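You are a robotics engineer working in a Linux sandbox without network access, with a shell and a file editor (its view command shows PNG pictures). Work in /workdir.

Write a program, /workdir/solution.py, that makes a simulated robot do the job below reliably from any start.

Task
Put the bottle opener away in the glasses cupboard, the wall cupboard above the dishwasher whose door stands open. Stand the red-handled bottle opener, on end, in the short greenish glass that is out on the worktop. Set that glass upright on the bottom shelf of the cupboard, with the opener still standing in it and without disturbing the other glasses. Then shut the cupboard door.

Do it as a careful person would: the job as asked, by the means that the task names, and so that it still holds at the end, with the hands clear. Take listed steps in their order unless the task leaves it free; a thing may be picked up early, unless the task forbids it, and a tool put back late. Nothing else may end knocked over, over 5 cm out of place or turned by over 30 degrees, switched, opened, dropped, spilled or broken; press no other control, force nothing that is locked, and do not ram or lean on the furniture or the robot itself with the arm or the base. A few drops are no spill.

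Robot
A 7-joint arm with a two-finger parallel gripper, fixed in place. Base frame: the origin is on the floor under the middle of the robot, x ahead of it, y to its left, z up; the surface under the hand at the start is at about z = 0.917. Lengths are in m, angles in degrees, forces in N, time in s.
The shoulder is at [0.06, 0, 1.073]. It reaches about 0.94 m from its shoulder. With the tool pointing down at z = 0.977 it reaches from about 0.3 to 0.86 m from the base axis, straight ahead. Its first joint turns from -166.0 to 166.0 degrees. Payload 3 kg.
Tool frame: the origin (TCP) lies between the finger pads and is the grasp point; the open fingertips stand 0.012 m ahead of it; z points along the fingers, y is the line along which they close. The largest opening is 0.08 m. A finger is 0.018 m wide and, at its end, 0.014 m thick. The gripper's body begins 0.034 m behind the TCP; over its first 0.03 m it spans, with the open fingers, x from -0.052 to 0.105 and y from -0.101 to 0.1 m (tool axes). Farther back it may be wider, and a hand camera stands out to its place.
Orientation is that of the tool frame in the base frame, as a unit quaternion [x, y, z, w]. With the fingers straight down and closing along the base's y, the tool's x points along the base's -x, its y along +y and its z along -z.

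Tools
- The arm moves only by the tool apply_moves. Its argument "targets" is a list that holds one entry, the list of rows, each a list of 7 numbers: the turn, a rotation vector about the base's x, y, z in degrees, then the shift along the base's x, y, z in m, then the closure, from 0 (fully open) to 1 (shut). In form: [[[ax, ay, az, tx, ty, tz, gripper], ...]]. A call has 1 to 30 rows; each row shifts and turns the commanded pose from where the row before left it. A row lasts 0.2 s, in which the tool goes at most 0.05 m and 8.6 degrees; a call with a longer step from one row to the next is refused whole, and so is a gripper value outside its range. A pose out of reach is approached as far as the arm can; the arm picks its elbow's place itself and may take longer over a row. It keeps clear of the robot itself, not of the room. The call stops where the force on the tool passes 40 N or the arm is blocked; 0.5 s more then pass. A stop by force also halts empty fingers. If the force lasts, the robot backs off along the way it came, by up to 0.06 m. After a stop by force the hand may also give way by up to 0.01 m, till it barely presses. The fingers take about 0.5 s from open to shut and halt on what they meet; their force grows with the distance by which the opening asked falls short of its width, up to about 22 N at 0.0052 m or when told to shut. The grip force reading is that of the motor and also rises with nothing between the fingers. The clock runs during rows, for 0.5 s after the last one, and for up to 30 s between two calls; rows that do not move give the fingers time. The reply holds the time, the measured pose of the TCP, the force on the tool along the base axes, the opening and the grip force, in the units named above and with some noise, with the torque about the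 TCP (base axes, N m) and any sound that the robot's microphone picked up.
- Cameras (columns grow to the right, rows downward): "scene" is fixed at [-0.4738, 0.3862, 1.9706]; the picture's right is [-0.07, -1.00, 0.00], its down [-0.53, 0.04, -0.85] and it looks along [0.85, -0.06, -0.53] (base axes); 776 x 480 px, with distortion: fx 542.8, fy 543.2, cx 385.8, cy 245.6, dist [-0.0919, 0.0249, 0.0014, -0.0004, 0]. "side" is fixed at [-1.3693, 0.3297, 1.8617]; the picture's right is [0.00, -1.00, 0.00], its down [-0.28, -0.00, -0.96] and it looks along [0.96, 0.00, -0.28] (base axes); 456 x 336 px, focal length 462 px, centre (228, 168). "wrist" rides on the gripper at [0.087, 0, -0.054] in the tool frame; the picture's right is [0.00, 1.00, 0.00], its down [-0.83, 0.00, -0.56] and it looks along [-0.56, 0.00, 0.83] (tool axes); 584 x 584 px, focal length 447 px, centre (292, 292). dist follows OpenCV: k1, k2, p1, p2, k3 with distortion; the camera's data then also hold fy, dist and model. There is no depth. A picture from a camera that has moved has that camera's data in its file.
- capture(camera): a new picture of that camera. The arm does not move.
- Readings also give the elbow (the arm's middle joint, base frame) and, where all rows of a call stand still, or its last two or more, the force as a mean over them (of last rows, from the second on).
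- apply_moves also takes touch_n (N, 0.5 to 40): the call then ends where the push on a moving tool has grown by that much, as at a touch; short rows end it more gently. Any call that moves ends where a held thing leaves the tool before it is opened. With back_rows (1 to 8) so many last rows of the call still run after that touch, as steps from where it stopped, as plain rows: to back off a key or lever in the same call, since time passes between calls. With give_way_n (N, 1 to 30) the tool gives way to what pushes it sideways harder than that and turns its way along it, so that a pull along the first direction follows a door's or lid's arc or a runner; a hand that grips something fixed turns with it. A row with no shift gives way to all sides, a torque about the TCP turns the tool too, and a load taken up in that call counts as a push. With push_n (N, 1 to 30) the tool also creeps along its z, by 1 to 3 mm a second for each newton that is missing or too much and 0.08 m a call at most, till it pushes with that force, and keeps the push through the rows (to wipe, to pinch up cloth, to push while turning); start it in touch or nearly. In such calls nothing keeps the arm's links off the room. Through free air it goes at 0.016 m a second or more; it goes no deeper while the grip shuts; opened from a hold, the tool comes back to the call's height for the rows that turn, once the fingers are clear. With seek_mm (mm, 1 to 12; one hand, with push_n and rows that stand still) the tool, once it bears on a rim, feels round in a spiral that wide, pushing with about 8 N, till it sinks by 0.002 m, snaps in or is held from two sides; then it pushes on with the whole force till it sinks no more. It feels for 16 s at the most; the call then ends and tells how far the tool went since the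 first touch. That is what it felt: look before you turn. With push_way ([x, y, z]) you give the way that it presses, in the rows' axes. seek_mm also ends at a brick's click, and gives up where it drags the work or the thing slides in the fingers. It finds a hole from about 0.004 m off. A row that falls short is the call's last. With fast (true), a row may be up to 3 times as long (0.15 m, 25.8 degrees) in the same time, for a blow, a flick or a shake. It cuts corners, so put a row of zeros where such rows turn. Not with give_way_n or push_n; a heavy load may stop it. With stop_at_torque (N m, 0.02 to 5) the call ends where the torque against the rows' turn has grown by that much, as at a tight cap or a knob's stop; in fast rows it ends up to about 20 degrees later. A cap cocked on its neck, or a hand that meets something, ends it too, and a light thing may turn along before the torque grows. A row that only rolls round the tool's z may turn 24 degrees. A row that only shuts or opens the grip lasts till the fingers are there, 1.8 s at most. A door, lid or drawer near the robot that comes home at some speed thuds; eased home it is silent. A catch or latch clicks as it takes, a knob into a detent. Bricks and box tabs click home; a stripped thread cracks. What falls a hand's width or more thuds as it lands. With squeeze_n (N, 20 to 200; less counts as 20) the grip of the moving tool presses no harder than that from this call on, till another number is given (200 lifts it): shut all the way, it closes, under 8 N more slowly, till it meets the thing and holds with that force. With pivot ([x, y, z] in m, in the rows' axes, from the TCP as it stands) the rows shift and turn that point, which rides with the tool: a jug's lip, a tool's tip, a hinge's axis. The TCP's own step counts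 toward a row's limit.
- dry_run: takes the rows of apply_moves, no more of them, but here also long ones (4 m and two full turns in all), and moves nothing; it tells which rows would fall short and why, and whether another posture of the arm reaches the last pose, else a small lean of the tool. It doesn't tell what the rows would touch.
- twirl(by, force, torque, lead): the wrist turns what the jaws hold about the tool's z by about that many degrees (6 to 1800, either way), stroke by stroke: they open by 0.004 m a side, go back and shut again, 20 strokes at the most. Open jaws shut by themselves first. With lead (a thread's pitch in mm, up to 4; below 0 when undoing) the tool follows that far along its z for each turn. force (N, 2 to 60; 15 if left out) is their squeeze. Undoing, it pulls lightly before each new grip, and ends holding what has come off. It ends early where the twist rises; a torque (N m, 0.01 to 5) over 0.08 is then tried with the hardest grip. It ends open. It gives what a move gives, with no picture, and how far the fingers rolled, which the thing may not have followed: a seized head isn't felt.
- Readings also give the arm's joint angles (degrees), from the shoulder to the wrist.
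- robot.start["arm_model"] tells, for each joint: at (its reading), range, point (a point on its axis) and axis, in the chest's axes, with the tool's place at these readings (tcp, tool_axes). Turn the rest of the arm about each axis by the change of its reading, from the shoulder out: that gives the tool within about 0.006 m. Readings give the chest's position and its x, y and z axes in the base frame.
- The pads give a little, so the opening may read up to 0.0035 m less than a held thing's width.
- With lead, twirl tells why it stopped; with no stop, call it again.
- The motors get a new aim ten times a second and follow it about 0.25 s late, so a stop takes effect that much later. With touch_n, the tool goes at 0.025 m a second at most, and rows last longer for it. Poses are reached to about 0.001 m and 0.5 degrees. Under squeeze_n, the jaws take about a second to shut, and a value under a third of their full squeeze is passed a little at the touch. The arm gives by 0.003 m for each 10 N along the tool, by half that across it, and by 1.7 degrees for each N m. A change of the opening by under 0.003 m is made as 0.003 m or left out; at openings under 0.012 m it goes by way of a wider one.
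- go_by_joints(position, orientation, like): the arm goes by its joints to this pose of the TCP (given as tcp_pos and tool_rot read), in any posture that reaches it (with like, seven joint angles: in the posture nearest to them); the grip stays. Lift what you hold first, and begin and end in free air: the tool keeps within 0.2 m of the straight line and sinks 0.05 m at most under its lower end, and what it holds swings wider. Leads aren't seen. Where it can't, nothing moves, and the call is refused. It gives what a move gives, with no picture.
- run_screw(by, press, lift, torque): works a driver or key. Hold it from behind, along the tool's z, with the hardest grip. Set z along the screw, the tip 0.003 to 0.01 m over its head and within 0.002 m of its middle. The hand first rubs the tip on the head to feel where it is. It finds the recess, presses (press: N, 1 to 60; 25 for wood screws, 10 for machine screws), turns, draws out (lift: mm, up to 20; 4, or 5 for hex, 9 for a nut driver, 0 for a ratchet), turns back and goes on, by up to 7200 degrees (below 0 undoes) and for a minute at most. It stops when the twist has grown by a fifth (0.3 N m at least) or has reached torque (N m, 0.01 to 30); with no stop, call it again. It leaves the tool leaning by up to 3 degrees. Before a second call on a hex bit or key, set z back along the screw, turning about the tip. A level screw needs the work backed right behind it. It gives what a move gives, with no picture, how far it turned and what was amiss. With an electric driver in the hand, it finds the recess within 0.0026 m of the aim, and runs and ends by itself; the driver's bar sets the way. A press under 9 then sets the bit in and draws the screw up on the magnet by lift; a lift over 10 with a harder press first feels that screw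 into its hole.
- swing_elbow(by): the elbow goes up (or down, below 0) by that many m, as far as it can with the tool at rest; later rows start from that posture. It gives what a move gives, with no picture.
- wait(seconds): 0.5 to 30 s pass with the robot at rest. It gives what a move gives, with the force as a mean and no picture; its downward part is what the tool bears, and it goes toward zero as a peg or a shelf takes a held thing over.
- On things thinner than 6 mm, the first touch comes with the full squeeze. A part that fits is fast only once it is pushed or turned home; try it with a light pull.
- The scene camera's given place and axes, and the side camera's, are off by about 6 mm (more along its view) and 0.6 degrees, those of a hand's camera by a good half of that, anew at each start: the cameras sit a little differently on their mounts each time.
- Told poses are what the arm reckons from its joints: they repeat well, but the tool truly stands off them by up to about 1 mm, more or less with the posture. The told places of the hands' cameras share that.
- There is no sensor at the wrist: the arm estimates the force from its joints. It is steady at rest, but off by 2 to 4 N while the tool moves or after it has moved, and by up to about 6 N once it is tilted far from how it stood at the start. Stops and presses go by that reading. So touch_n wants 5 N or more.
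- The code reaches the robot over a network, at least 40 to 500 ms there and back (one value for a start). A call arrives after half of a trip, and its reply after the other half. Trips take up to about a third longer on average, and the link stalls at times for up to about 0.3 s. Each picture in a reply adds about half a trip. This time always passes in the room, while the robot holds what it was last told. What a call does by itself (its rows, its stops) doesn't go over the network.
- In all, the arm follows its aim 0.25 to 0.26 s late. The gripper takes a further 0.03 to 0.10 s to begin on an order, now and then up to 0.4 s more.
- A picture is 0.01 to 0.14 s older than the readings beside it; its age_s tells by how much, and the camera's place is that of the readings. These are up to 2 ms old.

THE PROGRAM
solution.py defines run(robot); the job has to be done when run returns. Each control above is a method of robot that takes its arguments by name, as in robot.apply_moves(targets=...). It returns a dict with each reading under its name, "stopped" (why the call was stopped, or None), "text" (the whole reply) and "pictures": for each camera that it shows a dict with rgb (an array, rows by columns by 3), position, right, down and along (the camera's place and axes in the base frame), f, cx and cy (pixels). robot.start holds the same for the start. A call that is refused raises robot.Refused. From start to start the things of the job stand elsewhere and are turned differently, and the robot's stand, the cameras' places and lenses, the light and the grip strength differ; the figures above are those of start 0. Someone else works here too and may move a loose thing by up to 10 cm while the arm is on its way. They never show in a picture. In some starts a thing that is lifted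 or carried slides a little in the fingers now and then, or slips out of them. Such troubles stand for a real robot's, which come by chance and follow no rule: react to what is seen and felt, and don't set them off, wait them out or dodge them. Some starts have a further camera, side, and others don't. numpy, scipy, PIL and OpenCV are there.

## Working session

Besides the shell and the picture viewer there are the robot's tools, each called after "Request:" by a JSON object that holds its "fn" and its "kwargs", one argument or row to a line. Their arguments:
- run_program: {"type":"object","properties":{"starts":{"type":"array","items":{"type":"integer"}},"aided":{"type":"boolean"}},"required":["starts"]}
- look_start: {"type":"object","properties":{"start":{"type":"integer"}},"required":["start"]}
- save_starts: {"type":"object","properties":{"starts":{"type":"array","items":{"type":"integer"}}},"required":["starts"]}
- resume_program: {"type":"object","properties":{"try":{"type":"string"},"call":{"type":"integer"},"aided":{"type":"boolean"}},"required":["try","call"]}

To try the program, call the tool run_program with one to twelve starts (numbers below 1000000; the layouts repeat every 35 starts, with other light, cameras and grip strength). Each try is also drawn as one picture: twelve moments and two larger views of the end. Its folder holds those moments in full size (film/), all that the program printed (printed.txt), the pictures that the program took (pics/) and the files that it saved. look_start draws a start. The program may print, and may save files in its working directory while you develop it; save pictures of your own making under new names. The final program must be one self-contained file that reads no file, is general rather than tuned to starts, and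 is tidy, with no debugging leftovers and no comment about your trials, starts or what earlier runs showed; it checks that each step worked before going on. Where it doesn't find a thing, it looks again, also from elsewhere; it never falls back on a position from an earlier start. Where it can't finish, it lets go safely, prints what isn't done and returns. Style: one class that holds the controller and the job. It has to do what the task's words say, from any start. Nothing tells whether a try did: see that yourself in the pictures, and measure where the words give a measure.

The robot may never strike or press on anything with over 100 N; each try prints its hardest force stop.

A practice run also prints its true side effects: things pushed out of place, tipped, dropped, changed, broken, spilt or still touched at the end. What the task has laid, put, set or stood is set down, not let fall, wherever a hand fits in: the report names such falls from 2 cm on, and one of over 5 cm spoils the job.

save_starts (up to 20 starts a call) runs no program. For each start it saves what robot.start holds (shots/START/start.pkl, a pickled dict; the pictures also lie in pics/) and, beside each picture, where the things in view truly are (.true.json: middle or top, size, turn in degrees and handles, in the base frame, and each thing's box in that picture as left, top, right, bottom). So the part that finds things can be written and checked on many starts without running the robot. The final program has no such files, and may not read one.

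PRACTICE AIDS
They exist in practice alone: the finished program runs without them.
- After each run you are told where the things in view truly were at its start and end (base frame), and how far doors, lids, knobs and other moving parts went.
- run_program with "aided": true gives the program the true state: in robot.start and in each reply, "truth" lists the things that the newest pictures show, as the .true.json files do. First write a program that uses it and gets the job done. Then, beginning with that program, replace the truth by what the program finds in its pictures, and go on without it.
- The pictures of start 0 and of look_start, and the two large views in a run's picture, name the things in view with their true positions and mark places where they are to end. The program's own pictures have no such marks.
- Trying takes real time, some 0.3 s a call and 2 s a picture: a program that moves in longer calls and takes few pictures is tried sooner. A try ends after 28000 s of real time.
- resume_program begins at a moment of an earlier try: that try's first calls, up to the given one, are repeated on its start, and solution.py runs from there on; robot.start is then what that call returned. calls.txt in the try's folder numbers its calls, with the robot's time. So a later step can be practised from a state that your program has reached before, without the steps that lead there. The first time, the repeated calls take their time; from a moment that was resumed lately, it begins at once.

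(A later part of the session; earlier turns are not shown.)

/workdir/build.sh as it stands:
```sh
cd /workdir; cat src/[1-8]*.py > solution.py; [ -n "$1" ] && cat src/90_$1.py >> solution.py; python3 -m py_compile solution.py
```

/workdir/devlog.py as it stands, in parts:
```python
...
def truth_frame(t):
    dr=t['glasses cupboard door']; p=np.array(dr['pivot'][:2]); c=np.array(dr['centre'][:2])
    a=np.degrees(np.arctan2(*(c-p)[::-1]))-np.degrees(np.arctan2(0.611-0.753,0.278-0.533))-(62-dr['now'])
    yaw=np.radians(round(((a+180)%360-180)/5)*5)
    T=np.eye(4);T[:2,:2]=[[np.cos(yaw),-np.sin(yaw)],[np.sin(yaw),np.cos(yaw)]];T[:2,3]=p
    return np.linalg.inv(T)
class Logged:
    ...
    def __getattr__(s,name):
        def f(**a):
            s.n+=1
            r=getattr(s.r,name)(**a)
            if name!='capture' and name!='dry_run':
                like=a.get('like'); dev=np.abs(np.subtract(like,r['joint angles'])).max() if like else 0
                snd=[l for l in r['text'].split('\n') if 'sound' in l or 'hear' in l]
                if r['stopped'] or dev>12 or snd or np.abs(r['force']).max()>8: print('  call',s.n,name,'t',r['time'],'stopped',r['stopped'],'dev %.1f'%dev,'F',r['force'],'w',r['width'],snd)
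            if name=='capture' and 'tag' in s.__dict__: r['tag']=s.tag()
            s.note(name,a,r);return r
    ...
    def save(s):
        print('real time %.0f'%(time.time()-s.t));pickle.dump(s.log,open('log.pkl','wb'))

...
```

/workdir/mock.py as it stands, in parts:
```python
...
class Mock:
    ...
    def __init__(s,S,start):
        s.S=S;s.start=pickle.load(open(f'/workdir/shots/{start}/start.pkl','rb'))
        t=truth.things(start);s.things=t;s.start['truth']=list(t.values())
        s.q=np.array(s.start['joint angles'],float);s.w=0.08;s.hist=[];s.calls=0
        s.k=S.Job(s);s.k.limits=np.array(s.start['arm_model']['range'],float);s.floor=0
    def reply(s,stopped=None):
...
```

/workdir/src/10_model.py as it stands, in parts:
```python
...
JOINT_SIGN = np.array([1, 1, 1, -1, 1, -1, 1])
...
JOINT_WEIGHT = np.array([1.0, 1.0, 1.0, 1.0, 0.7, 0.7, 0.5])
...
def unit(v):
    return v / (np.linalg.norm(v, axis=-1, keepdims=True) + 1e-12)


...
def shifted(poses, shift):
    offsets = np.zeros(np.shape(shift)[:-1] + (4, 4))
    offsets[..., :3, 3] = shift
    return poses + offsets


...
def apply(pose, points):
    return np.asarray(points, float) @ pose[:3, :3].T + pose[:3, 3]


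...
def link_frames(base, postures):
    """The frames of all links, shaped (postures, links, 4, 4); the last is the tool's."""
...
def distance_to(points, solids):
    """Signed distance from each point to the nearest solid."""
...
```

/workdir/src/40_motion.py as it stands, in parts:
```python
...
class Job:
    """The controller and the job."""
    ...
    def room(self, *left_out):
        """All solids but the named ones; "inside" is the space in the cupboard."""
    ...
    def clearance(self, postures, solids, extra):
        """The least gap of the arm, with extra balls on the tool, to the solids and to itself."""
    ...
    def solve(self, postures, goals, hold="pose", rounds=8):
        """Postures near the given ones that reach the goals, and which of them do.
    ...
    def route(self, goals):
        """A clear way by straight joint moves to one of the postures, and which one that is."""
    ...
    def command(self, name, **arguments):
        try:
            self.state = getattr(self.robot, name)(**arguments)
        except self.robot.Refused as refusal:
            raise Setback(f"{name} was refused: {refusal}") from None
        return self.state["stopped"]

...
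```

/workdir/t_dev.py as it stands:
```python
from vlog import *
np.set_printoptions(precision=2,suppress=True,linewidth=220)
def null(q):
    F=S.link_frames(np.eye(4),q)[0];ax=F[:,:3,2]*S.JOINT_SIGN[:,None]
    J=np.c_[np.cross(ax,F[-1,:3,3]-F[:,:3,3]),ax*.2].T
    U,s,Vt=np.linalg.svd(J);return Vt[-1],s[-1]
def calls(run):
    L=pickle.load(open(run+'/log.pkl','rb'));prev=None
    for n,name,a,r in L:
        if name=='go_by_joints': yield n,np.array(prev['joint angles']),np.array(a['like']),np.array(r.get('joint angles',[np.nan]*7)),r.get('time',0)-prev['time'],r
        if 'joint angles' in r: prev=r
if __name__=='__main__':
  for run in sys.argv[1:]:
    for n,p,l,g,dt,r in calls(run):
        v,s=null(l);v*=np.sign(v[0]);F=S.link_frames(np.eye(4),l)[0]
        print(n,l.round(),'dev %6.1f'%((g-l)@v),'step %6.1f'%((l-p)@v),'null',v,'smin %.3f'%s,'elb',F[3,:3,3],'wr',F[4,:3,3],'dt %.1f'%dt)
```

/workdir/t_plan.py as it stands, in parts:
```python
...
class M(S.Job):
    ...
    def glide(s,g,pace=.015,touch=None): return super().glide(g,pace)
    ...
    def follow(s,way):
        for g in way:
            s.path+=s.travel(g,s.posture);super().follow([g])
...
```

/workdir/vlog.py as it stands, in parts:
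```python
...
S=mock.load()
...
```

```bash
cd /workdir; python3 - <<'E'
from t_dev import *
for n,p,l,g,dt,r in calls('runs/008_start7'):
    if n<75: print(n,'dt %.1f'%dt,'asked %.0f'%np.abs(l-p).max(),'moved %.1f'%np.abs(g-p).max(),'off %.1f'%np.abs(g-l).max(),l.round(),set(r)-{'stopped','text','pictures','time','tcp_pos','tool_rot','force','ft_torque','width','finger_force','joint angles','elbow','chest position','chest axes','truth'} or '')
E
```

```text
1 dt 1.9 asked 36 moved 36.6 off 1.7 [ 16. -19. -12. 100. -34.  97. -26.] 
2 dt 1.9 asked 36 moved 35.9 off 0.8 [ 23. -33. -25. 109. -69.  98. -62.] 
3 dt 1.9 asked 36 moved 36.6 off 0.2 [  30.  -46.  -38.  118. -104.  100.  -98.] 
4 dt 1.1 asked 9 moved 0.1 off 8.7 [  39.  -51.  -40.  119. -110.  106. -100.] 
5 dt 1.0 asked 17 moved 0.0 off 16.6 [  47.  -57.  -41.  119. -116.  113. -103.] 
6 dt 1.1 asked 24 moved 0.0 off 24.0 [  54.  -63.  -41.  120. -123.  120. -106.] 
7 dt 1.0 asked 31 moved 0.0 off 30.8 [  61.  -68.  -41.  121. -131.  126. -110.] 
8 dt 1.1 asked 37 moved 0.0 off 37.0 [  67.  -74.  -40.  122. -140.  131. -115.] 
9 dt 1.3 asked 46 moved 8.0 off 50.8 [  73.  -79.  -40.  123. -149.  135. -121.] 
10 dt 1.2 asked 60 moved 6.1 off 63.3 [  78.  -83.  -39.  124. -159.  138. -128.] 
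11 dt 1.1 asked 63 moved 0.1 off 63.3 [  78.  -83.  -39.  124. -159.  138. -128.] 
12 dt 1.0 asked 63 moved 0.0 off 63.3 [  78.  -83.  -39.  124. -159.  138. -128.] 
13 dt 1.0 asked 63 moved 0.0 off 63.3 [  78.  -83.  -39.  124. -159.  138. -128.] 
14 dt 1.1 asked 63 moved 0.0 off 63.3 [  78.  -83.  -39.  124. -159.  138. -128.] 
15 dt 1.1 asked 63 moved 0.0 off 63.3 [  78.  -83.  -39.  124. -159.  138. -128.] 
16 dt 1.4 asked 14 moved 14.0 off 0.1 [  30.  -46.  -38.  118. -104.  100.  -98.] 
17 dt 1.4 asked 9 moved 9.9 off 0.8 [ 21. -41. -34. 118. -98.  93. -97.] 
18 dt 1.3 asked 9 moved 9.6 off 0.6 [ 11. -37. -30. 118. -93.  86. -97.] 
19 dt 1.5 asked 10 moved 11.8 off 2.3 [  1. -34. -25. 118. -89.  81. -97.] 
20 dt 1.3 asked 8 moved 9.9 off 1.8 [-10. -32. -19. 118. -85.  75. -97.] 
21 dt 1.3 asked 9 moved 8.4 off 0.4 [-20. -30. -13. 118. -81.  70. -97.] 
22 dt 1.3 asked 11 moved 10.4 off 0.6 [-31. -30.  -6. 118. -77.  66. -98.] 
23 dt 1.4 asked 11 moved 8.8 off 2.3 [-41. -29.   1. 118. -73.  61. -99.] 
24 dt 1.3 asked 13 moved 11.2 off 1.6 [ -52.  -30.    8.  119.  -68.   57. -101.] 
25 dt 1.3 asked 12 moved 9.1 off 2.8 [ -62.  -31.   15.  119.  -64.   53. -103.] 
26 dt 1.3 asked 13 moved 8.9 off 3.9 [ -72.  -33.   21.  120.  -59.   48. -105.] 
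27 dt 1.4 asked 13 moved 10.6 off 2.7 [ -81.  -35.   27.  121.  -52.   44. -108.] 
28 dt 1.2 asked 11 moved 7.3 off 4.1 [ -90.  -38.   31.  121.  -45.   40. -112.] 
29 dt 2.3 asked 24 moved 26.5 off 2.2 [ -62.  -32.   12.  125.  -59.   49. -109.] 
30 dt 1.7 asked 22 moved 22.7 off 0.7 [ -37.  -27.   -5.  129.  -69.   57. -108.] 
31 dt 1.3 asked 10 moved 10.4 off 0.3 [ -27.  -27.   -9.  129.  -72.   58. -106.] 
32 dt 1.9 asked 26 moved 26.7 off 0.8 [ -1. -39. -29. 134. -89.  81. -93.] 
33 dt 1.6 asked 25 moved 22.8 off 2.3 [  25.  -52.  -49.  140. -106.  104.  -80.] 
34 dt 1.9 asked 28 moved 28.0 off 0.3 [  51.  -64.  -68.  145. -122.  126.  -67.] 
35 dt 1.2 asked 8 moved 6.1 off 1.9 [  47.  -56.  -67.  144. -116.  119.  -63.] 
36 dt 1.2 asked 10 moved 5.9 off 4.4 [  43.  -47.  -65.  143. -110.  112.  -60.] 
37 dt 1.3 asked 13 moved 10.5 off 2.0 [  37.  -39.  -62.  143. -105.  104.  -58.] 
38 dt 1.5 asked 9 moved 12.3 off 3.9 [  30.  -32.  -58.  142. -101.   97.  -57.] 
39 dt 1.1 asked 4 moved 3.1 off 1.3 [ 22. -26. -52. 142. -97.  91. -56.] 
40 dt 1.4 asked 10 moved 13.3 off 2.8 [ 13. -22. -44. 142. -95.  86. -56.] 
41 dt 1.3 asked 7 moved 8.5 off 1.6 [  3. -19. -36. 142. -92.  82. -55.] 
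42 dt 1.3 asked 8 moved 6.5 off 1.8 [ -7. -17. -27. 142. -91.  78. -55.] 
43 dt 1.3 asked 12 moved 12.0 off 0.1 [-17. -16. -18. 142. -89.  76. -55.] 
44 dt 1.3 asked 10 moved 9.2 off 0.8 [-27. -15.  -9. 142. -88.  73. -55.] 
45 dt 1.4 asked 11 moved 9.8 off 1.1 [-37. -15.   1. 142. -87.  71. -55.] 
46 dt 1.3 asked 11 moved 9.3 off 1.9 [-47. -15.  10. 142. -85.  68. -56.] 
47 dt 1.7 asked 24 moved 23.2 off 0.9 [-21. -27. -11. 143. -95.  83. -58.] 
48 dt 1.8 asked 25 moved 25.2 off 0.2 [   3.  -40.  -30.  144. -104.   98.  -61.] 
49 dt 1.8 asked 24 moved 26.3 off 2.4 [  27.  -52.  -49.  144. -113.  112.  -64.] 
50 dt 1.7 asked 22 moved 21.7 off 0.3 [  51.  -64.  -68.  145. -122.  126.  -67.] 
51 dt 1.1 asked 8 moved 1.0 off 7.3 [  54.  -72.  -69.  146. -130.  132.  -72.] 
52 dt 1.2 asked 15 moved 7.4 off 8.3 [  57.  -79.  -69.  147. -138.  138.  -77.] 
53 dt 1.3 asked 17 moved 8.3 off 9.2 [  59.  -86.  -70.  148. -147.  142.  -84.] 
54 dt 1.2 asked 19 moved 7.2 off 26.1 [  61.  -92.  -71.  149. -157.  145.  -91.] 
55 dt 1.3 asked 28 moved 6.6 off 34.4 [  61.  -93.  -71.  149. -159.  145.  -92.] 
56 dt 1.1 asked 34 moved 2.6 off 36.7 [  61.  -93.  -71.  149. -159.  145.  -92.] 
57 dt 1.0 asked 37 moved 0.1 off 36.7 [  61.  -93.  -71.  149. -159.  145.  -92.] 
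58 dt 1.1 asked 37 moved 0.1 off 36.7 [  61.  -93.  -71.  149. -159.  145.  -92.] 
59 dt 1.0 asked 37 moved 0.0 off 36.7 [  61.  -93.  -71.  149. -159.  145.  -92.] 
60 dt 1.0 asked 37 moved 0.0 off 36.7 [  61.  -93.  -71.  149. -159.  145.  -92.] 
61 dt 1.1 asked 37 moved 0.0 off 36.7 [  61.  -93.  -71.  149. -159.  145.  -92.] 
62 dt 1.0 asked 37 moved 0.0 off 36.7 [  61.  -93.  -71.  149. -159.  145.  -92.] 
63 dt 1.9 asked 35 moved 37.8 off 4.6 [ 38. -61. -60. 137. -87. 116. -64.] 
64 dt 1.9 asked 33 moved 32.4 off 0.4 [ 26. -59. -51. 128. -52. 106. -61.] 
65 dt 1.9 asked 36 moved 39.6 off 5.9 [ 13. -57. -42. 120. -16.  95. -59.] 
66 dt 1.8 asked 31 moved 31.1 off 0.2 [  0. -54. -34. 112.  19.  85. -56.] 
67 dt 1.1 asked 8 moved 0.1 off 8.3 [  9. -59. -35. 112.  11.  83. -50.] 
68 dt 1.0 asked 16 moved 0.0 off 16.4 [ 17. -65. -35. 112.   4.  82. -43.] 
69 dt 1.1 asked 24 moved 0.0 off 24.3 [ 25. -70. -35. 112.  -4.  82. -37.] 
70 dt 1.0 asked 32 moved 0.0 off 32.1 [ 33. -75. -34. 112. -12.  83. -30.] 
71 dt 1.1 asked 40 moved 0.0 off 40.0 [ 40. -80. -32. 112. -20.  85. -23.] 
72 dt 1.0 asked 48 moved 0.0 off 47.9 [ 48. -84. -29. 111. -27.  89. -17.] 
73 dt 1.0 asked 56 moved 0.0 off 56.1 [ 56. -88. -26. 110. -34.  93. -12.] 
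74 dt 1.1 asked 64 moved 0.0 off 64.4 [ 65. -92. -21. 109. -41.  98.  -6.] 
```

View /workdir/runs/008_start7/film.png

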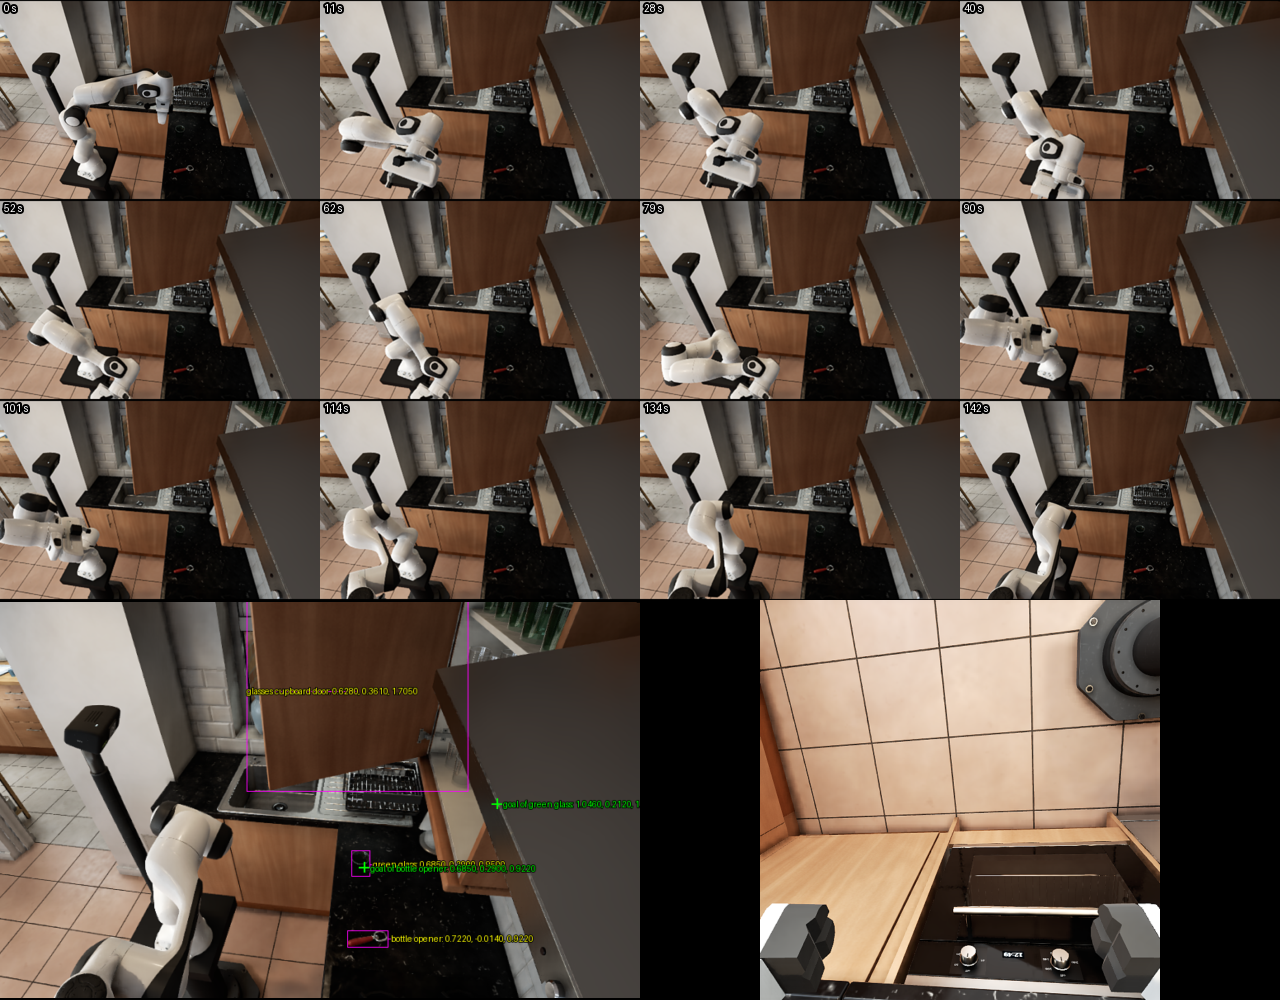

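```bash
cd /workdir; python3 - <<'E'
from t_dev import *
def feats(q):
    F=S.link_frames(np.eye(4),q)[0];sh=F[0,:3,3];e=F[3,:3,3]-sh;w=F[4,:3,3]-sh;t=F[6,:3,3]-sh
    def sw(w,e):
        u=S.unit(w);up=S.unit(S.UP-u*u[2]);l=np.cross(up,u);return np.degrees(np.arctan2(e@l,e@up))
    ax=F[:,:3,2]*S.JOINT_SIGN[:,None];J=np.c_[np.cross(ax,F[-1,:3,3]-F[:,:3,3]),ax].T
    v,s=null(q);v*=np.sign(v[0])
    return np.r_[sw(w,e),sw(t,e),e*100,w*100,t*100,np.sqrt(np.linalg.det(J@J.T))*1000,F[6,:3,2]*10]
B=[g for n,p,l,g,dt,r in calls('runs/007_start6') if n in(12,52,53,54,55,56,58,59,60,61,62)]
np.set_printoptions(precision=1)
for q in B: print(q.round(),feats(q))
print()
for n,p,l,g,dt,r in calls('runs/008_start7'):
    if n in (28,52,53,63,64,65,88,89,90,91,92,93,103,104,105): print(g.round(),feats(g))
for n,p,l,g,dt,r in calls('runs/007_start6'):
    if n in (22,32,41,48,49,50,51,11): print(g.round(),feats(g))
E
```

```text
[  0. -54. -34. 112.  19.  85. -56.] [-66.9 -36.8 -21.7  -4.7  23.9   2.3 -26.3  46.3  23.2 -22.4  38.7  93.5   7.1   4.2  -5.6]
[  51.  -64.  -68.  145. -122.  126.  -67.] [-64.8 -58.2 -11.  -25.8  16.7  27.9 -20.2  14.6  27.9 -41.1   6.3  58.9  -3.8  -9.   -2.4]
[  46.  -57.  -58.  140. -115.  121.  -72.] [-58.1 -53.1 -11.7 -22.4  20.7  27.5 -19.9  21.5  28.  -41.   13.9  64.   -3.7  -9.   -2.4]
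[  34.  -49.  -47.  135. -107.  107.  -80.] [-47.8 -44.9 -13.5 -16.3  24.8  25.5 -19.5  28.1  27.9 -40.9  21.6  71.1  -2.9  -9.3  -2.4]
[  26.  -45.  -40.  127. -103.  100.  -88.] [-42.6 -40.3 -13.7 -12.6  26.8  24.3 -19.3  34.5  27.9 -40.9  29.2  79.8  -2.4  -9.4  -2.4]
[  30.  -46.  -38.  118. -104.  100.  -98.] [-47.9 -44.1 -13.3 -13.5  26.6  23.  -19.1  40.6  27.9 -40.7  36.7  87.1  -1.8  -9.5  -2.5]
[  26.  -42.  -43.  114. -103.   91.  -98.] [-45.8 -40.1 -12.5 -12.3  27.5  22.6 -24.3  40.4  26.9 -46.1  36.7  84.5  -2.   -9.5  -2.4]
[  24.  -38.  -49.  109. -103.   81. -100.] [-44.3 -37.  -11.5 -12.   28.1  21.4 -29.6  40.2  26.1 -51.3  36.7  78.3  -1.8  -9.5  -2.4]
[  19.  -28.  -57.  102.  -96.   66. -101.] [-34.  -27.   -8.2 -10.1  30.   20.4 -35.   40.1  25.2 -56.7  36.7  60.3  -1.7  -9.6  -2.4]
[  22.  -32.  -57.   99. -101.   66. -105.] [-41.1 -32.9  -9.6 -11.4  29.1  18.3 -35.5  42.4  23.9 -57.3  40.9  63.   -1.4  -9.7  -1.8]
[  30.  -28.  -71.   95.  -98.   62. -104.] [-36.8 -28.3  -7.  -13.1  29.1  19.2 -40.3  39.7  24.2 -62.1  36.7  50.6  -1.6  -9.6  -2.4]

[ -86.  -37.   29.  121.  -49.   42. -110.] [ 28.6  19.1   3.1  13.5  29.6  23.4 -18.8  38.9  27.8 -40.7  36.8  69.1  -1.7  -9.5  -2.4]
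[  54.  -72.  -69.  146. -130.  133.  -72.] [-73.3 -67.3 -10.8 -28.1  12.6  27.6 -20.   14.   27.8 -41.1   6.4  59.9  -3.8  -8.9  -2.4]
[  57.  -79.  -69.  147. -138.  138.  -78.] [-80.9 -76.  -10.2 -29.8   8.7  27.5 -19.7  13.2  27.8 -41.1   6.4  60.6  -3.8  -9.   -2.4]
[ 35. -57. -59. 137. -84. 111. -65.] [-58.7 -49.7 -15.7 -19.7  20.8  23.  -26.2  22.5  21.7 -40.2   4.9  68.   -4.4  -5.7  -6.9]
[ 26. -60. -51. 128. -52. 106. -62.] [-64.9 -52.8 -19.3 -16.5  20.5  16.2 -29.7  30.8  20.6 -34.4   9.2  79.   -2.   -1.3  -9.7]
[  7. -53. -41. 121. -12.  94. -63.] [-58.2 -41.  -20.6  -8.   24.1   9.2 -28.9  39.   22.7 -28.   21.   84.6   2.8   2.3  -9.3]
[ 21. -42. -65. 106. -54. 102. -36.] [-51.8 -38.3 -14.9 -13.6  25.7  10.7 -41.9  35.   11.1 -50.2  14.1  74.8  -2.8  -1.1  -9.5]
[ 25. -49. -64. 105. -59. 108. -33.] [-60.9 -45.  -16.3 -15.9  23.4  10.4 -42.2  35.1  11.1 -50.2  14.1  81.4  -2.8  -1.1  -9.5]
[ 30. -56. -62. 104. -65. 114. -30.] [-70.8 -52.2 -17.3 -18.5  20.7  10.2 -42.5  35.3  11.1 -50.2  14.1  86.7  -2.8  -1.1  -9.5]
[ 35. -64. -59. 104. -70. 121. -28.] [-80.8 -59.6 -17.6 -21.   17.8   9.9 -42.9  35.4  11.  -50.2  14.1  89.4  -2.9  -1.1  -9.5]
[  0. -41. -46. 105. -48. 101. -41.] [-49.1 -36.5 -16.1  -6.   27.7   6.2 -33.9  44.1   7.8 -45.7  25.   79.3  -2.   -2.5  -9.5]
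[-12. -33. -35. 104. -40.  97. -44.] [-33.6 -25.4 -12.3  -2.1  30.2  10.  -30.   46.6  11.4 -43.3  28.5  81.1  -2.   -3.2  -9.2]
[-141.  -23.   59.  111.    3.   77.  -77.] [ 25.4  20.4  11.1  -0.2  30.7  15.9 -39.1  33.1  11.1 -50.2  14.1  57.9  -2.8  -1.1  -9.5]
[-143.  -24.   60.  111.    4.   77.  -78.] [ 26.7  21.5  11.6  -0.1  30.5  16.  -39.1  33.1  11.  -50.2  14.2  58.2  -2.8  -1.1  -9.5]
[-150.  -31.   64.  110.   11.   78.  -84.] [ 35.3  28.2  14.9  -0.   29.   16.9 -39.1  32.8  11.2 -50.1  14.1  62.7  -2.8  -1.1  -9.5]
[  9. -49. -36. 124. -32.  70. -77.] [-47.5 -35.2 -18.4  -7.6  25.9  15.  -24.   38.4  30.8 -31.6  24.3  85.7   4.   -2.5  -8.8]
[ 25. -42. -94. 126. -67.  47.  48.] [-43.4 -39.6 -16.3 -16.7  22.9   6.8 -45.4   9.3  15.5 -56.6  -8.1  58.2   0.6  -3.4  -9.4]
[  65.  -44.  -90.  111. -106.   74.  -82.] [-48.  -38.1  -2.  -23.5  22.6  35.  -35.9  18.3  43.9 -52.6   6.1  78.    0.1  -8.4  -5.4]
[  87.  -56. -111.  109. -131.   96.  -60.] [-50.5 -36.3   6.4 -28.1  15.4  42.6 -33.8   1.2  45.9 -54.   -8.1 103.3  -2.1  -9.5  -2.4]
[  73.  -58. -104.  115. -137.   93.  -64.] [-55.1 -44.   -0.2 -28.8  15.3  36.1 -37.1   2.8  40.  -57.4  -6.   96.8  -1.9  -9.5  -2.5]
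[  65.  -55.  -96.  128. -133.  100.  -61.] [-54.6 -44.6  -3.9 -27.2  17.6  33.  -31.6   4.7  36.1 -51.9  -4.5  80.1  -2.2  -9.4  -2.4]
[  59.  -58.  -87.  138. -129.  113.  -60.] [-59.5 -49.6  -6.9 -27.1  16.9  31.  -26.1   6.5  32.  -46.5  -2.9  69.1  -3.2  -9.2  -2.5]
[  52.  -62.  -78.  148. -125.  122.  -58.] [-62.1 -53.6 -10.  -26.3  16.5  27.9 -20.8   8.1  27.9 -41.2  -1.3  54.6  -3.6  -9.   -2.4]
```

```bash
cd /workdir; cat > src/90_exp.py <<'E'


import sys; sys.path.insert(0, '/workdir')
import devlog, pickle
def run(robot):
    np.set_printoptions(precision=1,suppress=True,linewidth=200)
    robot=devlog.Logged(robot);j=Job(robot);j.base=devlog.truth_frame(robot.things);j.door=62;j.margin=.04
    def null(q):
        F=link_frames(np.eye(4),q)[0];ax=F[:,:3,2]*JOINT_SIGN[:,None]
        return np.linalg.svd(np.c_[np.cross(ax,F[-1,:3,3]-F[:,:3,3]),ax*.2].T)[2][-1]
    def gj(q,tag,pose_of=None):
        pose=link_frames(np.eye(4),q if pose_of is None else pose_of)[0,-1];t=j.state['time']
        try:
            j.command("go_by_joints",position=pose[:3,3].tolist(),like=q.tolist(),orientation=Rotation.from_matrix(pose[:3,:3]).as_quat().tolist())
            print(tag,q,'got',j.posture,'dt %.1f'%(j.state['time']-t))
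        except Setback as e: print(tag,q,e)
    def walk(q,s):
        goal=link_frames(j.base,q)[:,-1];v=null(q);v*=np.sign(v[0]*s)
        for k in range(int(abs(s)/2)):
            w=null(q);v=w*np.sign(w@v);q=j.solve((q+v*2)[None],goal)[0][0]
        return q
    try:
        q0=np.array([30,-46.1,-37.6,118.2,-103.6,99.5,-98.3]);c=walk(q0,-40)
        j.follow(j.route(c[None])[0])
        for s in (-30,-26,-22,-18,-14,-10,-6,-2,2,6,10,20,30,40,60):
            gj(walk(q0,s),'probe %d'%s);gj(c,'   back')
        gj(q0,'q0')
        for k in range(3):
            j.command('swing_elbow',by=-0.03);print('swung',j.posture,j.state['elbow'],j.state['stopped'])
        z=j.posture
        gj(z,'stay');gj(z,'stay')
        gj(walk(z,10),'on');gj(walk(z,-10),'off')
        z=j.posture
        for k in range(3):
            gj(j.posture+(3,0,0,0,0,0,0),'turn q1')
        for k in range(3):
            j.command('swing_elbow',by=-0.03);print('swung',j.posture,j.state['elbow'],j.state['stopped'])
        for k in range(4):
            j.glide(shifted(j.tool,(0,0,.03*(-1)**k)));print('glide',j.posture,j.state['elbow'])
        for k in range(3):
            gj(j.posture+(0,0,0,3,0,0,0),'turn q4')
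        for d in (0,-30,-30,-30):
            for i in range(2): gj(j.posture+(d/2,0,0,0,0,0,0),'turn q1')
            z=j.posture
            for s in (14,28,42,56): gj(walk(z,s),'  probe %d'%s)
    finally: robot.save()
E
./build.sh exp
```

```text
(no output)
```

Request:
{"fn": "run_program", "kwargs": {
  "starts": [7],
  "aided": true
}}

```text
start 7: the program ran to its end; ended at 112 s after 77 calls; force stops 0; side effects: none; picture: runs/009_start7/film.png
truly, at the start (base frame, m): bottle opener middle [0.722, -0.014, 0.922], turned 22.0 degrees; green glass middle [0.685, 0.29, 0.95], turned -115.0 degrees; glasses cupboard bottom shelf top [1.046, 0.212, 1.364], turned -90.0 degrees; glasses cupboard door middle [0.628, 0.361, 1.705], turned to 62.0 degrees (shut 0.0, open 105.0)
truly, at the end (base frame, m): bottle opener middle [0.722, -0.014, 0.922], turned 22.0 degrees; green glass middle [0.685, 0.29, 0.95], turned -115.0 degrees; glasses cupboard bottom shelf top [1.046, 0.212, 1.364], turned -90.0 degrees; glasses cupboard door middle [0.628, 0.361, 1.705], turned to 62.0 degrees (shut 0.0, open 105.0)
truly, parts that move: glasses cupboard door turns from 0 (shut) to 105 (open) degrees: 62 at the start, 62 to 62 on the way, 62 at the end
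-98.1] got [   7.4  -45.8  -36.7  127.6 -104.    98.   -97.7] dt 1.3
  probe 28 [  18.4  -52.6  -40.4  128.1 -110.9  107.1 -100.1] got [   7.3  -45.8  -36.6  127.6 -104.    98.   -97.6] dt 1.0
  call 64 go_by_joints t 95.4 stopped None dev 18.9 F [-0.2, 0.9, 1.3] w 0.08 []
  probe 42 [  26.2  -58.5  -42.2  128.8 -117.1  114.1 -102.8] got [   7.3  -45.8  -36.6  127.6 -104.    98.   -97.6] dt 1.1
  call 65 go_by_joints t 96.5 stopped None dev 26.1 F [0.0, 0.9, 1.3] w 0.08 []
  probe 56 [  33.4  -64.6  -43.2  129.6 -124.   120.8 -106.4] got [   7.3  -45.8  -36.6  127.6 -104.    98.   -97.6] dt 1.1
turn q1 [  -7.7  -45.8  -36.6  127.6 -104.    98.   -97.6] got [ -11.5  -44.   -35.   127.5 -102.1   95.   -97.1] dt 1.8
turn q1 [ -26.5  -44.   -35.   127.5 -102.1   95.   -97.1] got [ -26.5  -43.8  -35.   127.4 -101.9   95.1  -97.2] dt 2.2
  probe 14 [ -17.5  -48.8  -38.6  127.8 -107.   102.1  -98.7] got [ -21.6  -46.3  -37.   127.6 -104.5   98.7  -97.9] dt 1.2
  probe 28 [  -9.1  -54.4  -41.   128.3 -112.7  109.2 -100.9] got [ -19.7  -47.4  -37.8  127.7 -105.7  100.2  -98.2] dt 1.9
  call 70 go_by_joints t 104.8 stopped None dev 21.7 F [-1.1, 0.9, 1.2] w 0.08 []
  probe 42 [  -1.5  -60.4  -42.6  129.1 -119.1  116.2 -103.9] got [ -23.2  -45.4  -36.4  127.5 -103.7   97.4  -97.6] dt 1.2
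  call 71 go_by_joints t 106.0 stopped None dev 25.0 F [-0.6, 0.3, 1.6] w 0.08 []
  probe 56 [   5.5  -66.4  -43.4  129.9 -126.3  122.7 -107.8] got [ -19.5  -47.6  -37.9  127.7 -105.8  100.3  -98.3] dt 1.2
turn q1 [ -34.5  -47.6  -37.9  127.7 -105.8  100.3  -98.3] got [ -37.   -46.2  -37.1  127.6 -104.5   98.4  -97.8] dt 1.7
turn q1 [ -52.   -46.2  -37.1  127.6 -104.5   98.4  -97.8] go_by_joints was refused: it found no way there; nothing moved
  probe 14 [ -28.3  -51.6  -40.1  128.1 -109.9  105.5  -99.6] got [ -37.   -46.2  -37.2  127.6 -104.6   98.3  -97.8] dt 1.3
  call 75 go_by_joints t 110.1 stopped None dev 16.6 F [0.0, 0.1, 1.4] w 0.08 []
  probe 28 [ -20.4  -57.4  -42.1  128.7 -115.9  112.6 -102.2] got [ -37.   -46.2  -37.1  127.6 -104.6   98.3  -97.8] dt 1.1
  call 76 go_by_joints t 111.2 stopped None dev 23.9 F [0.2, 0.1, 1.2] w 0.08 []
  probe 42 [ -13.1  -63.5  -43.2  129.5 -122.7  119.4 -105.7] got [ -37.   -46.2  -37.1  127.6 -104.6   98.3  -97.8] dt 1.1
  call 77 go_by_joints t 112.3 stopped None dev 30.5 F [0.4, 0.2, 1.2] w 0.08 []
  probe 56 [  -6.5  -69.5  -43.8  130.4 -130.3  125.5 -110. ] got [ -37.   -46.2  -37.1  127.6 -104.6   98.3  -97.8] dt 1.1
real time 121
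```

```bash
cd /workdir; grep -v '^  call' runs/009_start7/printed.txt | cut -c1-150
```

```text
probe -30 [  9.5 -36.9 -29.5 117.8 -92.5  85.4 -96.7] got [ 10.3 -37.3 -29.9 117.8 -92.9  85.8 -96.7] dt 1.3
   back [  2.2 -34.6 -25.8 117.7 -89.3  81.3 -96.6] got [  3.8 -35.2 -26.6 117.8 -89.9  82.  -96.6] dt 1.3
probe -26 [ 12.4 -37.9 -30.9 117.8 -93.8  87.2 -96.7] got [ 10.2 -37.2 -29.9 117.8 -92.8  85.7 -96.7] dt 1.3
   back [  2.2 -34.6 -25.8 117.7 -89.3  81.3 -96.6] got [  3.9 -35.2 -26.7 117.8 -90.   82.  -96.6] dt 1.3
probe -22 [ 15.2 -39.  -32.2 117.8 -95.2  89.  -96.9] got [ 14.9 -39.  -32.  117.8 -95.1  88.7 -96.9] dt 1.4
   back [  2.2 -34.6 -25.8 117.7 -89.3  81.3 -96.6] got [  2.9 -34.9 -26.3 117.8 -89.6  81.4 -96.6] dt 1.4
probe -18 [ 18.  -40.1 -33.4 117.9 -96.7  90.8 -97. ] got [ 15.4 -39.2 -32.3 117.9 -95.4  88.9 -96.9] dt 1.4
   back [  2.2 -34.6 -25.8 117.7 -89.3  81.3 -96.6] got [  2.6 -34.9 -26.  117.8 -89.5  81.4 -96.6] dt 1.5
probe -14 [ 20.7 -41.4 -34.5 117.9 -98.1  92.7 -97.2] got [ 20.  -41.2 -34.2 118.  -97.7  92.  -97.2] dt 1.5
   back [  2.2 -34.6 -25.8 117.7 -89.3  81.3 -96.6] got [  2.8 -34.9 -26.2 117.8 -89.6  81.4 -96.6] dt 1.6
probe -10 [ 23.4 -42.6 -35.5 118.  -99.6  94.6 -97.5] got [ 21.6 -41.9 -34.9 118.  -98.7  93.1 -97.3] dt 1.6
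   back [  2.2 -34.6 -25.8 117.7 -89.3  81.3 -96.6] got [  2.7 -34.8 -26.1 117.7 -89.4  81.6 -96.6] dt 1.6
probe -6 [  26.1  -44.   -36.4  118.1 -101.2   96.5  -97.8] got [ 23.8 -42.8 -35.6 117.8 -99.7  94.7 -97.6] dt 1.6
   back [  2.2 -34.6 -25.8 117.7 -89.3  81.3 -96.6] got [  2.7 -34.6 -26.  117.6 -89.3  81.6 -96.6] dt 1.6
probe -2 [  28.7  -45.4  -37.2  118.1 -102.8   98.5  -98.1] got [ 24.1 -43.  -35.7 118.  -99.9  95.  -97.5] dt 1.7
   back [  2.2 -34.6 -25.8 117.7 -89.3  81.3 -96.6] got [  2.7 -34.7 -26.1 117.6 -89.4  81.7 -96.5] dt 1.7
probe 2 [  31.3  -46.8  -38.   118.3 -104.4  100.5  -98.5] got [  30.1  -46.3  -37.6  118.3 -103.9   99.5  -98.2] dt 1.8
   back [  2.2 -34.6 -25.8 117.7 -89.3  81.3 -96.6] got [  2.7 -34.7 -26.1 117.8 -89.5  81.7 -96.4] dt 1.8
probe 6 [  33.8  -48.3  -38.6  118.4 -106.1  102.5  -99. ] got [  30.1  -46.3  -37.6  118.2 -103.6   99.5  -98.3] dt 1.8
   back [  2.2 -34.6 -25.8 117.7 -89.3  81.3 -96.6] got [  2.6 -34.7 -26.  117.7 -89.5  81.5 -96.5] dt 1.8
probe 10 [  36.2  -49.9  -39.2  118.5 -107.8  104.5  -99.5] got [  29.9  -46.2  -37.6  118.2 -103.5   99.3  -98.3] dt 1.9
   back [  2.2 -34.6 -25.8 117.7 -89.3  81.3 -96.6] got [  2.7 -34.7 -26.1 117.7 -89.5  81.6 -96.4] dt 1.8
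probe 20 [  42.1  -53.8  -40.2  118.9 -112.4  109.5 -101. ] got [  30.   -46.2  -37.6  118.2 -103.5   99.4  -98.3] dt 1.8
   back [  2.2 -34.6 -25.8 117.7 -89.3  81.3 -96.6] got [  2.5 -34.8 -26.  117.8 -89.4  81.4 -96.6] dt 1.8
probe 30 [  47.7  -57.9  -40.8  119.4 -117.3  114.4 -103. ] got [  30.1  -46.2  -37.6  118.1 -103.5   99.4  -98.4] dt 1.9
   back [  2.2 -34.6 -25.8 117.7 -89.3  81.3 -96.6] got [  2.6 -34.6 -26.  117.6 -89.4  81.6 -96.6] dt 1.8
probe 40 [  53.   -62.   -41.   120.  -122.5  119.1 -105.4] got [  30.   -46.1  -37.6  118.2 -103.5   99.4  -98.3] dt 1.8
   back [  2.2 -34.6 -25.8 117.7 -89.3  81.3 -96.6] got [  2.8 -34.7 -26.2 117.6 -89.5  81.6 -96.6] dt 1.9
probe 60 [  62.6  -70.   -40.7  121.3 -134.   127.4 -111.6] got [  29.8  -46.2  -37.5  118.4 -103.7   99.2  -98.2] dt 1.8
   back [  2.2 -34.6 -25.8 117.7 -89.3  81.3 -96.6] got [  2.6 -34.6 -26.  117.6 -89.3  81.6 -96.6] dt 1.9
q0 [  30.   -46.1  -37.6  118.2 -103.6   99.5  -98.3] got [  30.   -46.2  -37.7  118.4 -103.9   99.3  -98.1] dt 1.8
swung [  42.2  -54.   -40.3  119.1 -112.7  109.4 -101. ] [-0.0661, -0.186, 1.31] None
swung [  50.6  -60.3  -41.   119.9 -120.4  116.8 -104.2] [-0.0526, -0.2231, 1.284] None
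swung [  58.4  -66.6  -41.   120.9 -128.8  123.7 -108.6] [-0.0331, -0.2539, 1.2561] None
stay [  58.4  -66.6  -41.   120.9 -128.8  123.7 -108.6] got [  29.9  -46.   -37.7  118.3 -103.8   99.4  -98.1] dt 2.1
stay [  58.4  -66.6  -41.   120.9 -128.8  123.7 -108.6] got [  29.9  -46.   -37.7  118.3 -103.8   99.4  -98.1] dt 1.0
on [  63.1  -70.5  -40.7  121.6 -134.8  127.6 -112. ] got [  29.9  -46.   -37.7  118.3 -103.8   99.4  -98.1] dt 1.1
off [  53.5  -62.5  -41.1  120.3 -123.2  119.4 -105.7] got [  29.9  -46.   -37.7  118.3 -103.8   99.4  -98.1] dt 1.1
turn q1 [  32.9  -46.   -37.7  118.3 -103.8   99.4  -98.1] got [  29.9  -44.3  -36.8  118.1 -101.9   97.   -97.8] dt 1.1
turn q1 [  32.9  -44.3  -36.8  118.1 -101.9   97.   -97.8] got [  29.7  -42.8  -35.7  118.1 -100.1   94.6  -97.4] dt 1.0
turn q1 [  32.7  -42.8  -35.7  118.1 -100.1   94.6  -97.4] got [ 32.3 -42.7 -35.5 118.1 -99.9  94.2 -97.5] dt 1.2
swung [  45.   -49.9  -39.2  118.6 -108.   104.   -99.5] [-0.0451, -0.179, 1.325] None
swung [  56.9  -58.3  -40.9  119.6 -117.8  114.3 -103.2] [-0.0241, -0.2271, 1.2921] None
swung [  64.9  -64.7  -41.1  120.5 -126.1  121.4 -107.3] [-0.001, -0.2582, 1.264] None
glide [  66.5  -62.3  -40.1  115.7 -126.3  121.2 -110.1] [0.009, -0.2509, 1.276]
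glide [  65.1  -64.9  -41.1  120.7 -126.4  121.6 -107.4] [0.0001, -0.259, 1.263]
glide [  66.6  -62.5  -40.1  115.7 -126.5  121.4 -110.3] [0.009, -0.251, 1.2751]
glide [  65.2  -64.9  -41.1  120.6 -126.5  121.6 -107.4] [-0.0001, -0.2579, 1.2639]
turn q4 [  65.2  -64.9  -41.1  123.6 -126.5  121.6 -107.4] got [  33.1  -43.5  -34.5  121.2 -101.5   94.9  -97.4] dt 1.9
turn q4 [  33.1  -43.5  -34.5  124.2 -101.5   94.9  -97.4] got [  29.7  -42.1  -33.1  124.2 -100.    92.5  -97. ] dt 1.2
turn q4 [  29.7  -42.1  -33.1  127.2 -100.    92.5  -97. ] got [ 29.2 -41.8 -32.9 127.3 -99.8  92.2 -96.8] dt 1.1
turn q1 [ 29.2 -41.8 -32.9 127.3 -99.8  92.2 -96.8] got [ 29.2 -41.9 -32.9 127.3 -99.8  92.1 -96.7] dt 1.1
turn q1 [ 29.2 -41.9 -32.9 127.3 -99.8  92.1 -96.7] got [ 29.2 -41.9 -32.9 127.3 -99.8  92.2 -96.7] dt 1.0
  probe 14 [  38.5  -46.5  -36.9  127.6 -104.6   99.   -97.9] got [  36.7  -45.5  -36.2  127.5 -103.6   97.6  -97.8] dt 1.3
  probe 28 [  47.2  -51.9  -39.9  128.1 -110.1  106.1  -99.8] got [  36.7  -45.5  -36.2  127.5 -103.6   97.6  -97.8] dt 1.0
  probe 42 [  55.1  -57.7  -41.9  128.7 -116.1  113.2 -102.4] got [  36.7  -45.5  -36.2  127.5 -103.6   97.6  -97.8] dt 1.1
  probe 56 [  62.4  -63.7  -43.   129.5 -123.   120.  -105.9] got [  36.7  -45.5  -36.2  127.5 -103.6   97.6  -97.8] dt 1.1
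turn q1 [  21.7  -45.5  -36.2  127.5 -103.6   97.6  -97.8] got [  19.3  -44.2  -35.3  127.4 -102.4   95.8  -97.3] dt 1.6
turn q1 [   4.3  -44.2  -35.3  127.4 -102.4   95.8  -97.3] got [   0.6  -42.4  -33.7  127.3 -100.5   93.1  -96.8] dt 1.5
  probe 14 [   9.8  -47.2  -37.6  127.6 -105.4  100.   -98.1] got [   7.4  -45.8  -36.7  127.6 -104.    98.   -97.7] dt 1.3
  probe 28 [  18.4  -52.6  -40.4  128.1 -110.9  107.1 -100.1] got [   7.3  -45.8  -36.6  127.6 -104.    98.   -97.6] dt 1.0
  probe 42 [  26.2  -58.5  -42.2  128.8 -117.1  114.1 -102.8] got [   7.3  -45.8  -36.6  127.6 -104.    98.   -97.6] dt 1.1
  probe 56 [  33.4  -64.6  -43.2  129.6 -124.   120.8 -106.4] got [   7.3  -45.8  -36.6  127.6 -104.    98.   -97.6] dt 1.1
turn q1 [  -7.7  -45.8  -36.6  127.6 -104.    98.   -97.6] got [ -11.5  -44.   -35.   127.5 -102.1   95.   -97.1] dt 1.8
turn q1 [ -26.5  -44.   -35.   127.5 -102.1   95.   -97.1] got [ -26.5  -43.8  -35.   127.4 -101.9   95.1  -97.2] dt 2.2
  probe 14 [ -17.5  -48.8  -38.6  127.8 -107.   102.1  -98.7] got [ -21.6  -46.3  -37.   127.6 -104.5   98.7  -97.9] dt 1.2
  probe 28 [  -9.1  -54.4  -41.   128.3 -112.7  109.2 -100.9] got [ -19.7  -47.4  -37.8  127.7 -105.7  100.2  -98.2] dt 1.9
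  probe 42 [  -1.5  -60.4  -42.6  129.1 -119.1  116.2 -103.9] got [ -23.2  -45.4  -36.4  127.5 -103.7   97.4  -97.6] dt 1.2
  probe 56 [   5.5  -66.4  -43.4  129.9 -126.3  122.7 -107.8] got [ -19.5  -47.6  -37.9  127.7 -105.8  100.3  -98.3] dt 1.2
turn q1 [ -34.5  -47.6  -37.9  127.7 -105.8  100.3  -98.3] got [ -37.   -46.2  -37.1  127.6 -104.5   98.4  -97.8] dt 1.7
turn q1 [ -52.   -46.2  -37.1  127.6 -104.5   98.4  -97.8] go_by_joints was refused: it found no way there; nothing moved
  probe 14 [ -28.3  -51.6  -40.1  128.1 -109.9  105.5  -99.6] got [ -37.   -46.2  -37.2  127.6 -104.6   98.3  -97.8] dt 1.3
  probe 28 [ -20.4  -57.4  -42.1  128.7 -115.9  112.6 -102.2] got [ -37.   -46.2  -37.1  127.6 -104.6   98.3  -97.8] dt 1.1
  probe 42 [ -13.1  -63.5  -43.2  129.5 -122.7  119.4 -105.7] got [ -37.   -46.2  -37.1  127.6 -104.6   98.3  -97.8] dt 1.1
  probe 56 [  -6.5  -69.5  -43.8  130.4 -130.3  125.5 -110. ] got [ -37.   -46.2  -37.1  127.6 -104.6   98.3  -97.8] dt 1.1
real time 121
```

```bash
cd /workdir; export OMP_NUM_THREADS=1 OPENBLAS_NUM_THREADS=1; cat > t_dens.py <<'E'
from t_dev import *
m=mock.Mock(S,7);j=S.Job(m);j.limits=np.array(m.start['arm_model']['range'],float)
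def curve(q,span=200):
    goal=S.link_frames(np.eye(4),q)[:,-1];out={0:q}
    for sg in (1,-1):
        p=q;v=null(q)[0];v=v*np.sign(-v[1])*sg
        for k in range(1,span//4):
            w=null(p)[0];v=w*np.sign(w@v);p,ok=j.solve((p+v*4)[None],goal);p=p[0]
            if not ok[0] or np.abs(p-j.limits.T).min()<.01: break
            out[sg*k*4]=p
    s=np.array(sorted(out));return s,np.array([out[k] for k in s]),goal
if __name__=='__main__':
  B=[g for n,p,l,g,dt,r in calls('runs/007_start6') if n in(12,52,54,56,60,62)]+[np.array([35,-63.7,-59.1,103.8,-70.5,121,-27.9])]
  rng=np.random.default_rng(0)
  for q in B:
    s,C,goal=curve(q);print(q.round(),s.min(),s.max(),'end',C[-1].round())
    for name,f in (('uni',1),('60%',.6),('30%',.3)):
        mid=j.limits.mean(1);seeds=mid+f*(rng.uniform(*j.limits.T,(4000,7))-mid)
        P,ok=j.solve(seeds,np.repeat(goal,4000,0),rounds=40);P=P[ok];d=np.linalg.norm(P[:,None]-C,axis=-1);on=d.min(1)<4
        print('   ',name,np.histogram(s[d.argmin(1)][on],np.arange(-200,141,20))[0])
  print(np.arange(-200,141,20))
E
python3 t_dens.py
```

```text
[  0. -54. -34. 112.  19.  85. -56.] -196 196 end [117. -95.  13. 104. -74. 136.  15.]
    uni [32 36 33 49 50 53 58 58 68 60 55 41 49 66 55 30 47]
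    60% [  5  20  32  60 113 155 214 253 267 303 316 301 273 224 190 139  89]
    30% [  0   0   0   0   4  53 207 408 610 727 762 684 403 130  12   0   0]
[  51.  -64.  -68.  145. -122.  126.  -67.] -196 64 end [  62.  -96.  -72.  149. -163.  146.  -95.]
    uni [ 33  44  39  42  29  46  33  45  43  55  58 105  40  29   0   0   0]
    60% [175 185 196 210 187 186 182 178 127 107  84 254  74   6   0   0   0]
    30% [198 406 654 672 670 567 401 152  53  25  26  29   8   0   0   0   0]
[  34.  -49.  -47.  135. -107.  107.  -80.] -196 96 end [  70.  -93.  -53.  140. -162.  144. -113.]
    uni [38 46 39 52 42 49 54 40 46 42 45 52 66 82 42  0  0]
    60% [ 58 102 164 178 217 215 205 207 216 182 184 128 159 230  60   0   0]
    30% [  4   5  68 259 460 627 680 681 532 420 107  50  37  43   1   0   0]
[  30.  -46.  -38.  118. -104.  100.  -98.] -196 104 end [  81.  -85.  -38.  124. -163.  138. -131.]
    uni [24 38 50 41 49 44 54 50 57 53 45 52 70 90 49 42  0]
    60% [ 41  75 129 163 199 246 186 213 192 194 227 145 171 232  63  20   0]
    30% [  0   0   5  69 270 539 638 692 595 537 353  95  54  56   0   0   0]
[  19.  -28.  -57.  102.  -96.   66. -101.] -196 124 end [  73.  -88.  -42.  108. -163.  115. -133.]
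    uni [20 38 41 47 35 38 39 33 23 31 36 56 37 60 68 58 69]
    60% [ 34  68  91 137 149 188 198 167 167 146 187 140 127 133 189 195  95]
    30% [  0   1   4  40 209 429 558 593 526 444 386 292 157 101  74  46   1]
[  30.  -28.  -71.   95.  -98.   62. -104.] -196 116 end [  72.  -88.  -43.  101. -162.  106. -133.]
    uni [ 37  39  39  36  19  35  27  30  33  33  27  51  52  69  68 118   0]
    60% [ 65 101 135 157 177 162 165 149 132 123 146 130 119 150 199 251   0]
    30% [  0  10  87 280 454 535 511 443 311 294 287 249 153  87 107  41   0]
[ 35. -64. -59. 104. -70. 121. -28.] -196 80 end [  67.  -98.  -33.  104. -111.  161.  -29.]
    uni [44 57 62 45 47 54 42 42 43 40 28 43 27 27 31  0  0]
    60% [162 214 275 226 235 226 205 194 149 144 100 100  66  52  44   0   0]
    30% [ 75 220 403 589 621 533 419 406 306 204  97  55  17  12   4   0   0]
[-200 -180 -160 -140 -120 -100  -80  -60  -40  -20    0   20   40   60   80  100  120  140]
```

```bash
cd /workdir; python3 - <<'E'
s=open('devlog.py').read()
s=s.replace("""            r=getattr(s.r,name)(**a)
""","""            try: r=getattr(s.r,name)(**a)
            except s.Refused as e:
                print('  call',s.n,name,'REFUSED',np.round(a.get('like',0)));s.log.append((s.n,name,a,{'pictures':{},'refused':str(e)}));raise
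""")
open('devlog.py','w').write(s)
E
cat > src/90_exp.py <<'E'


import sys; sys.path.insert(0, '/workdir')
import devlog, pickle
def run(robot):
    np.set_printoptions(precision=1,suppress=True,linewidth=200)
    robot=devlog.Logged(robot);j=Job(robot);j.base=devlog.truth_frame(robot.things);j.door=62;j.margin=.04
    rng=np.random.default_rng(5);furn=[r for r in j.room() if abs(r[0]-apply(j.base,(-.1,.1,0))[0])>.15 or abs(r[1]-apply(j.base,(-.1,.1,0))[1])>.15]
    def gj(q):
        pose=link_frames(np.eye(4),q)[0,-1]
        try: j.command("go_by_joints",position=pose[:3,3].tolist(),like=q.tolist(),orientation=Rotation.from_matrix(pose[:3,:3]).as_quat().tolist())
        except Setback as e: pass
    try:
        j.follow(j.route(np.array([[-70,-10,-10,110,-20,80,-60.]]))[0])
        for k in range(600):
            if k%6==0: aimq=rng.uniform((-130,-70,-100,36,-159,-25,-200),(-20,80,100,160,159,174,114))
            for t in range(300):
                d=(aimq-j.posture)*(t<100)+rng.normal(0,15+t/3,7);d*=min(1,32/np.abs(d*JOINT_WEIGHT).max());q=np.clip(j.posture+d,*j.limits.T)
                line=np.linspace(j.posture,q,8)[2:];T=link_frames(np.eye(4),q)[0,-1]
                if .93<T[2,3]<1.62 and np.hypot(T[0,3]-.06,T[1,3])>.25 and T[2,2]<.5 and j.clearance(line,j.room(),j.hand).min()>.008 and j.clearance(line,furn,j.hand).min()>.008 and distance_to(link_frames(j.base,q)[0,:,:3,3],furn).min()>.2: break
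            else: print('stuck',k);q=j.posture+np.clip(np.array([-70,-10,-10,110,-20,80,-60.])-j.posture,-15,15)
            gj(q)
    finally: robot.save()
E
./build.sh exp
```

```text
(no output)
```

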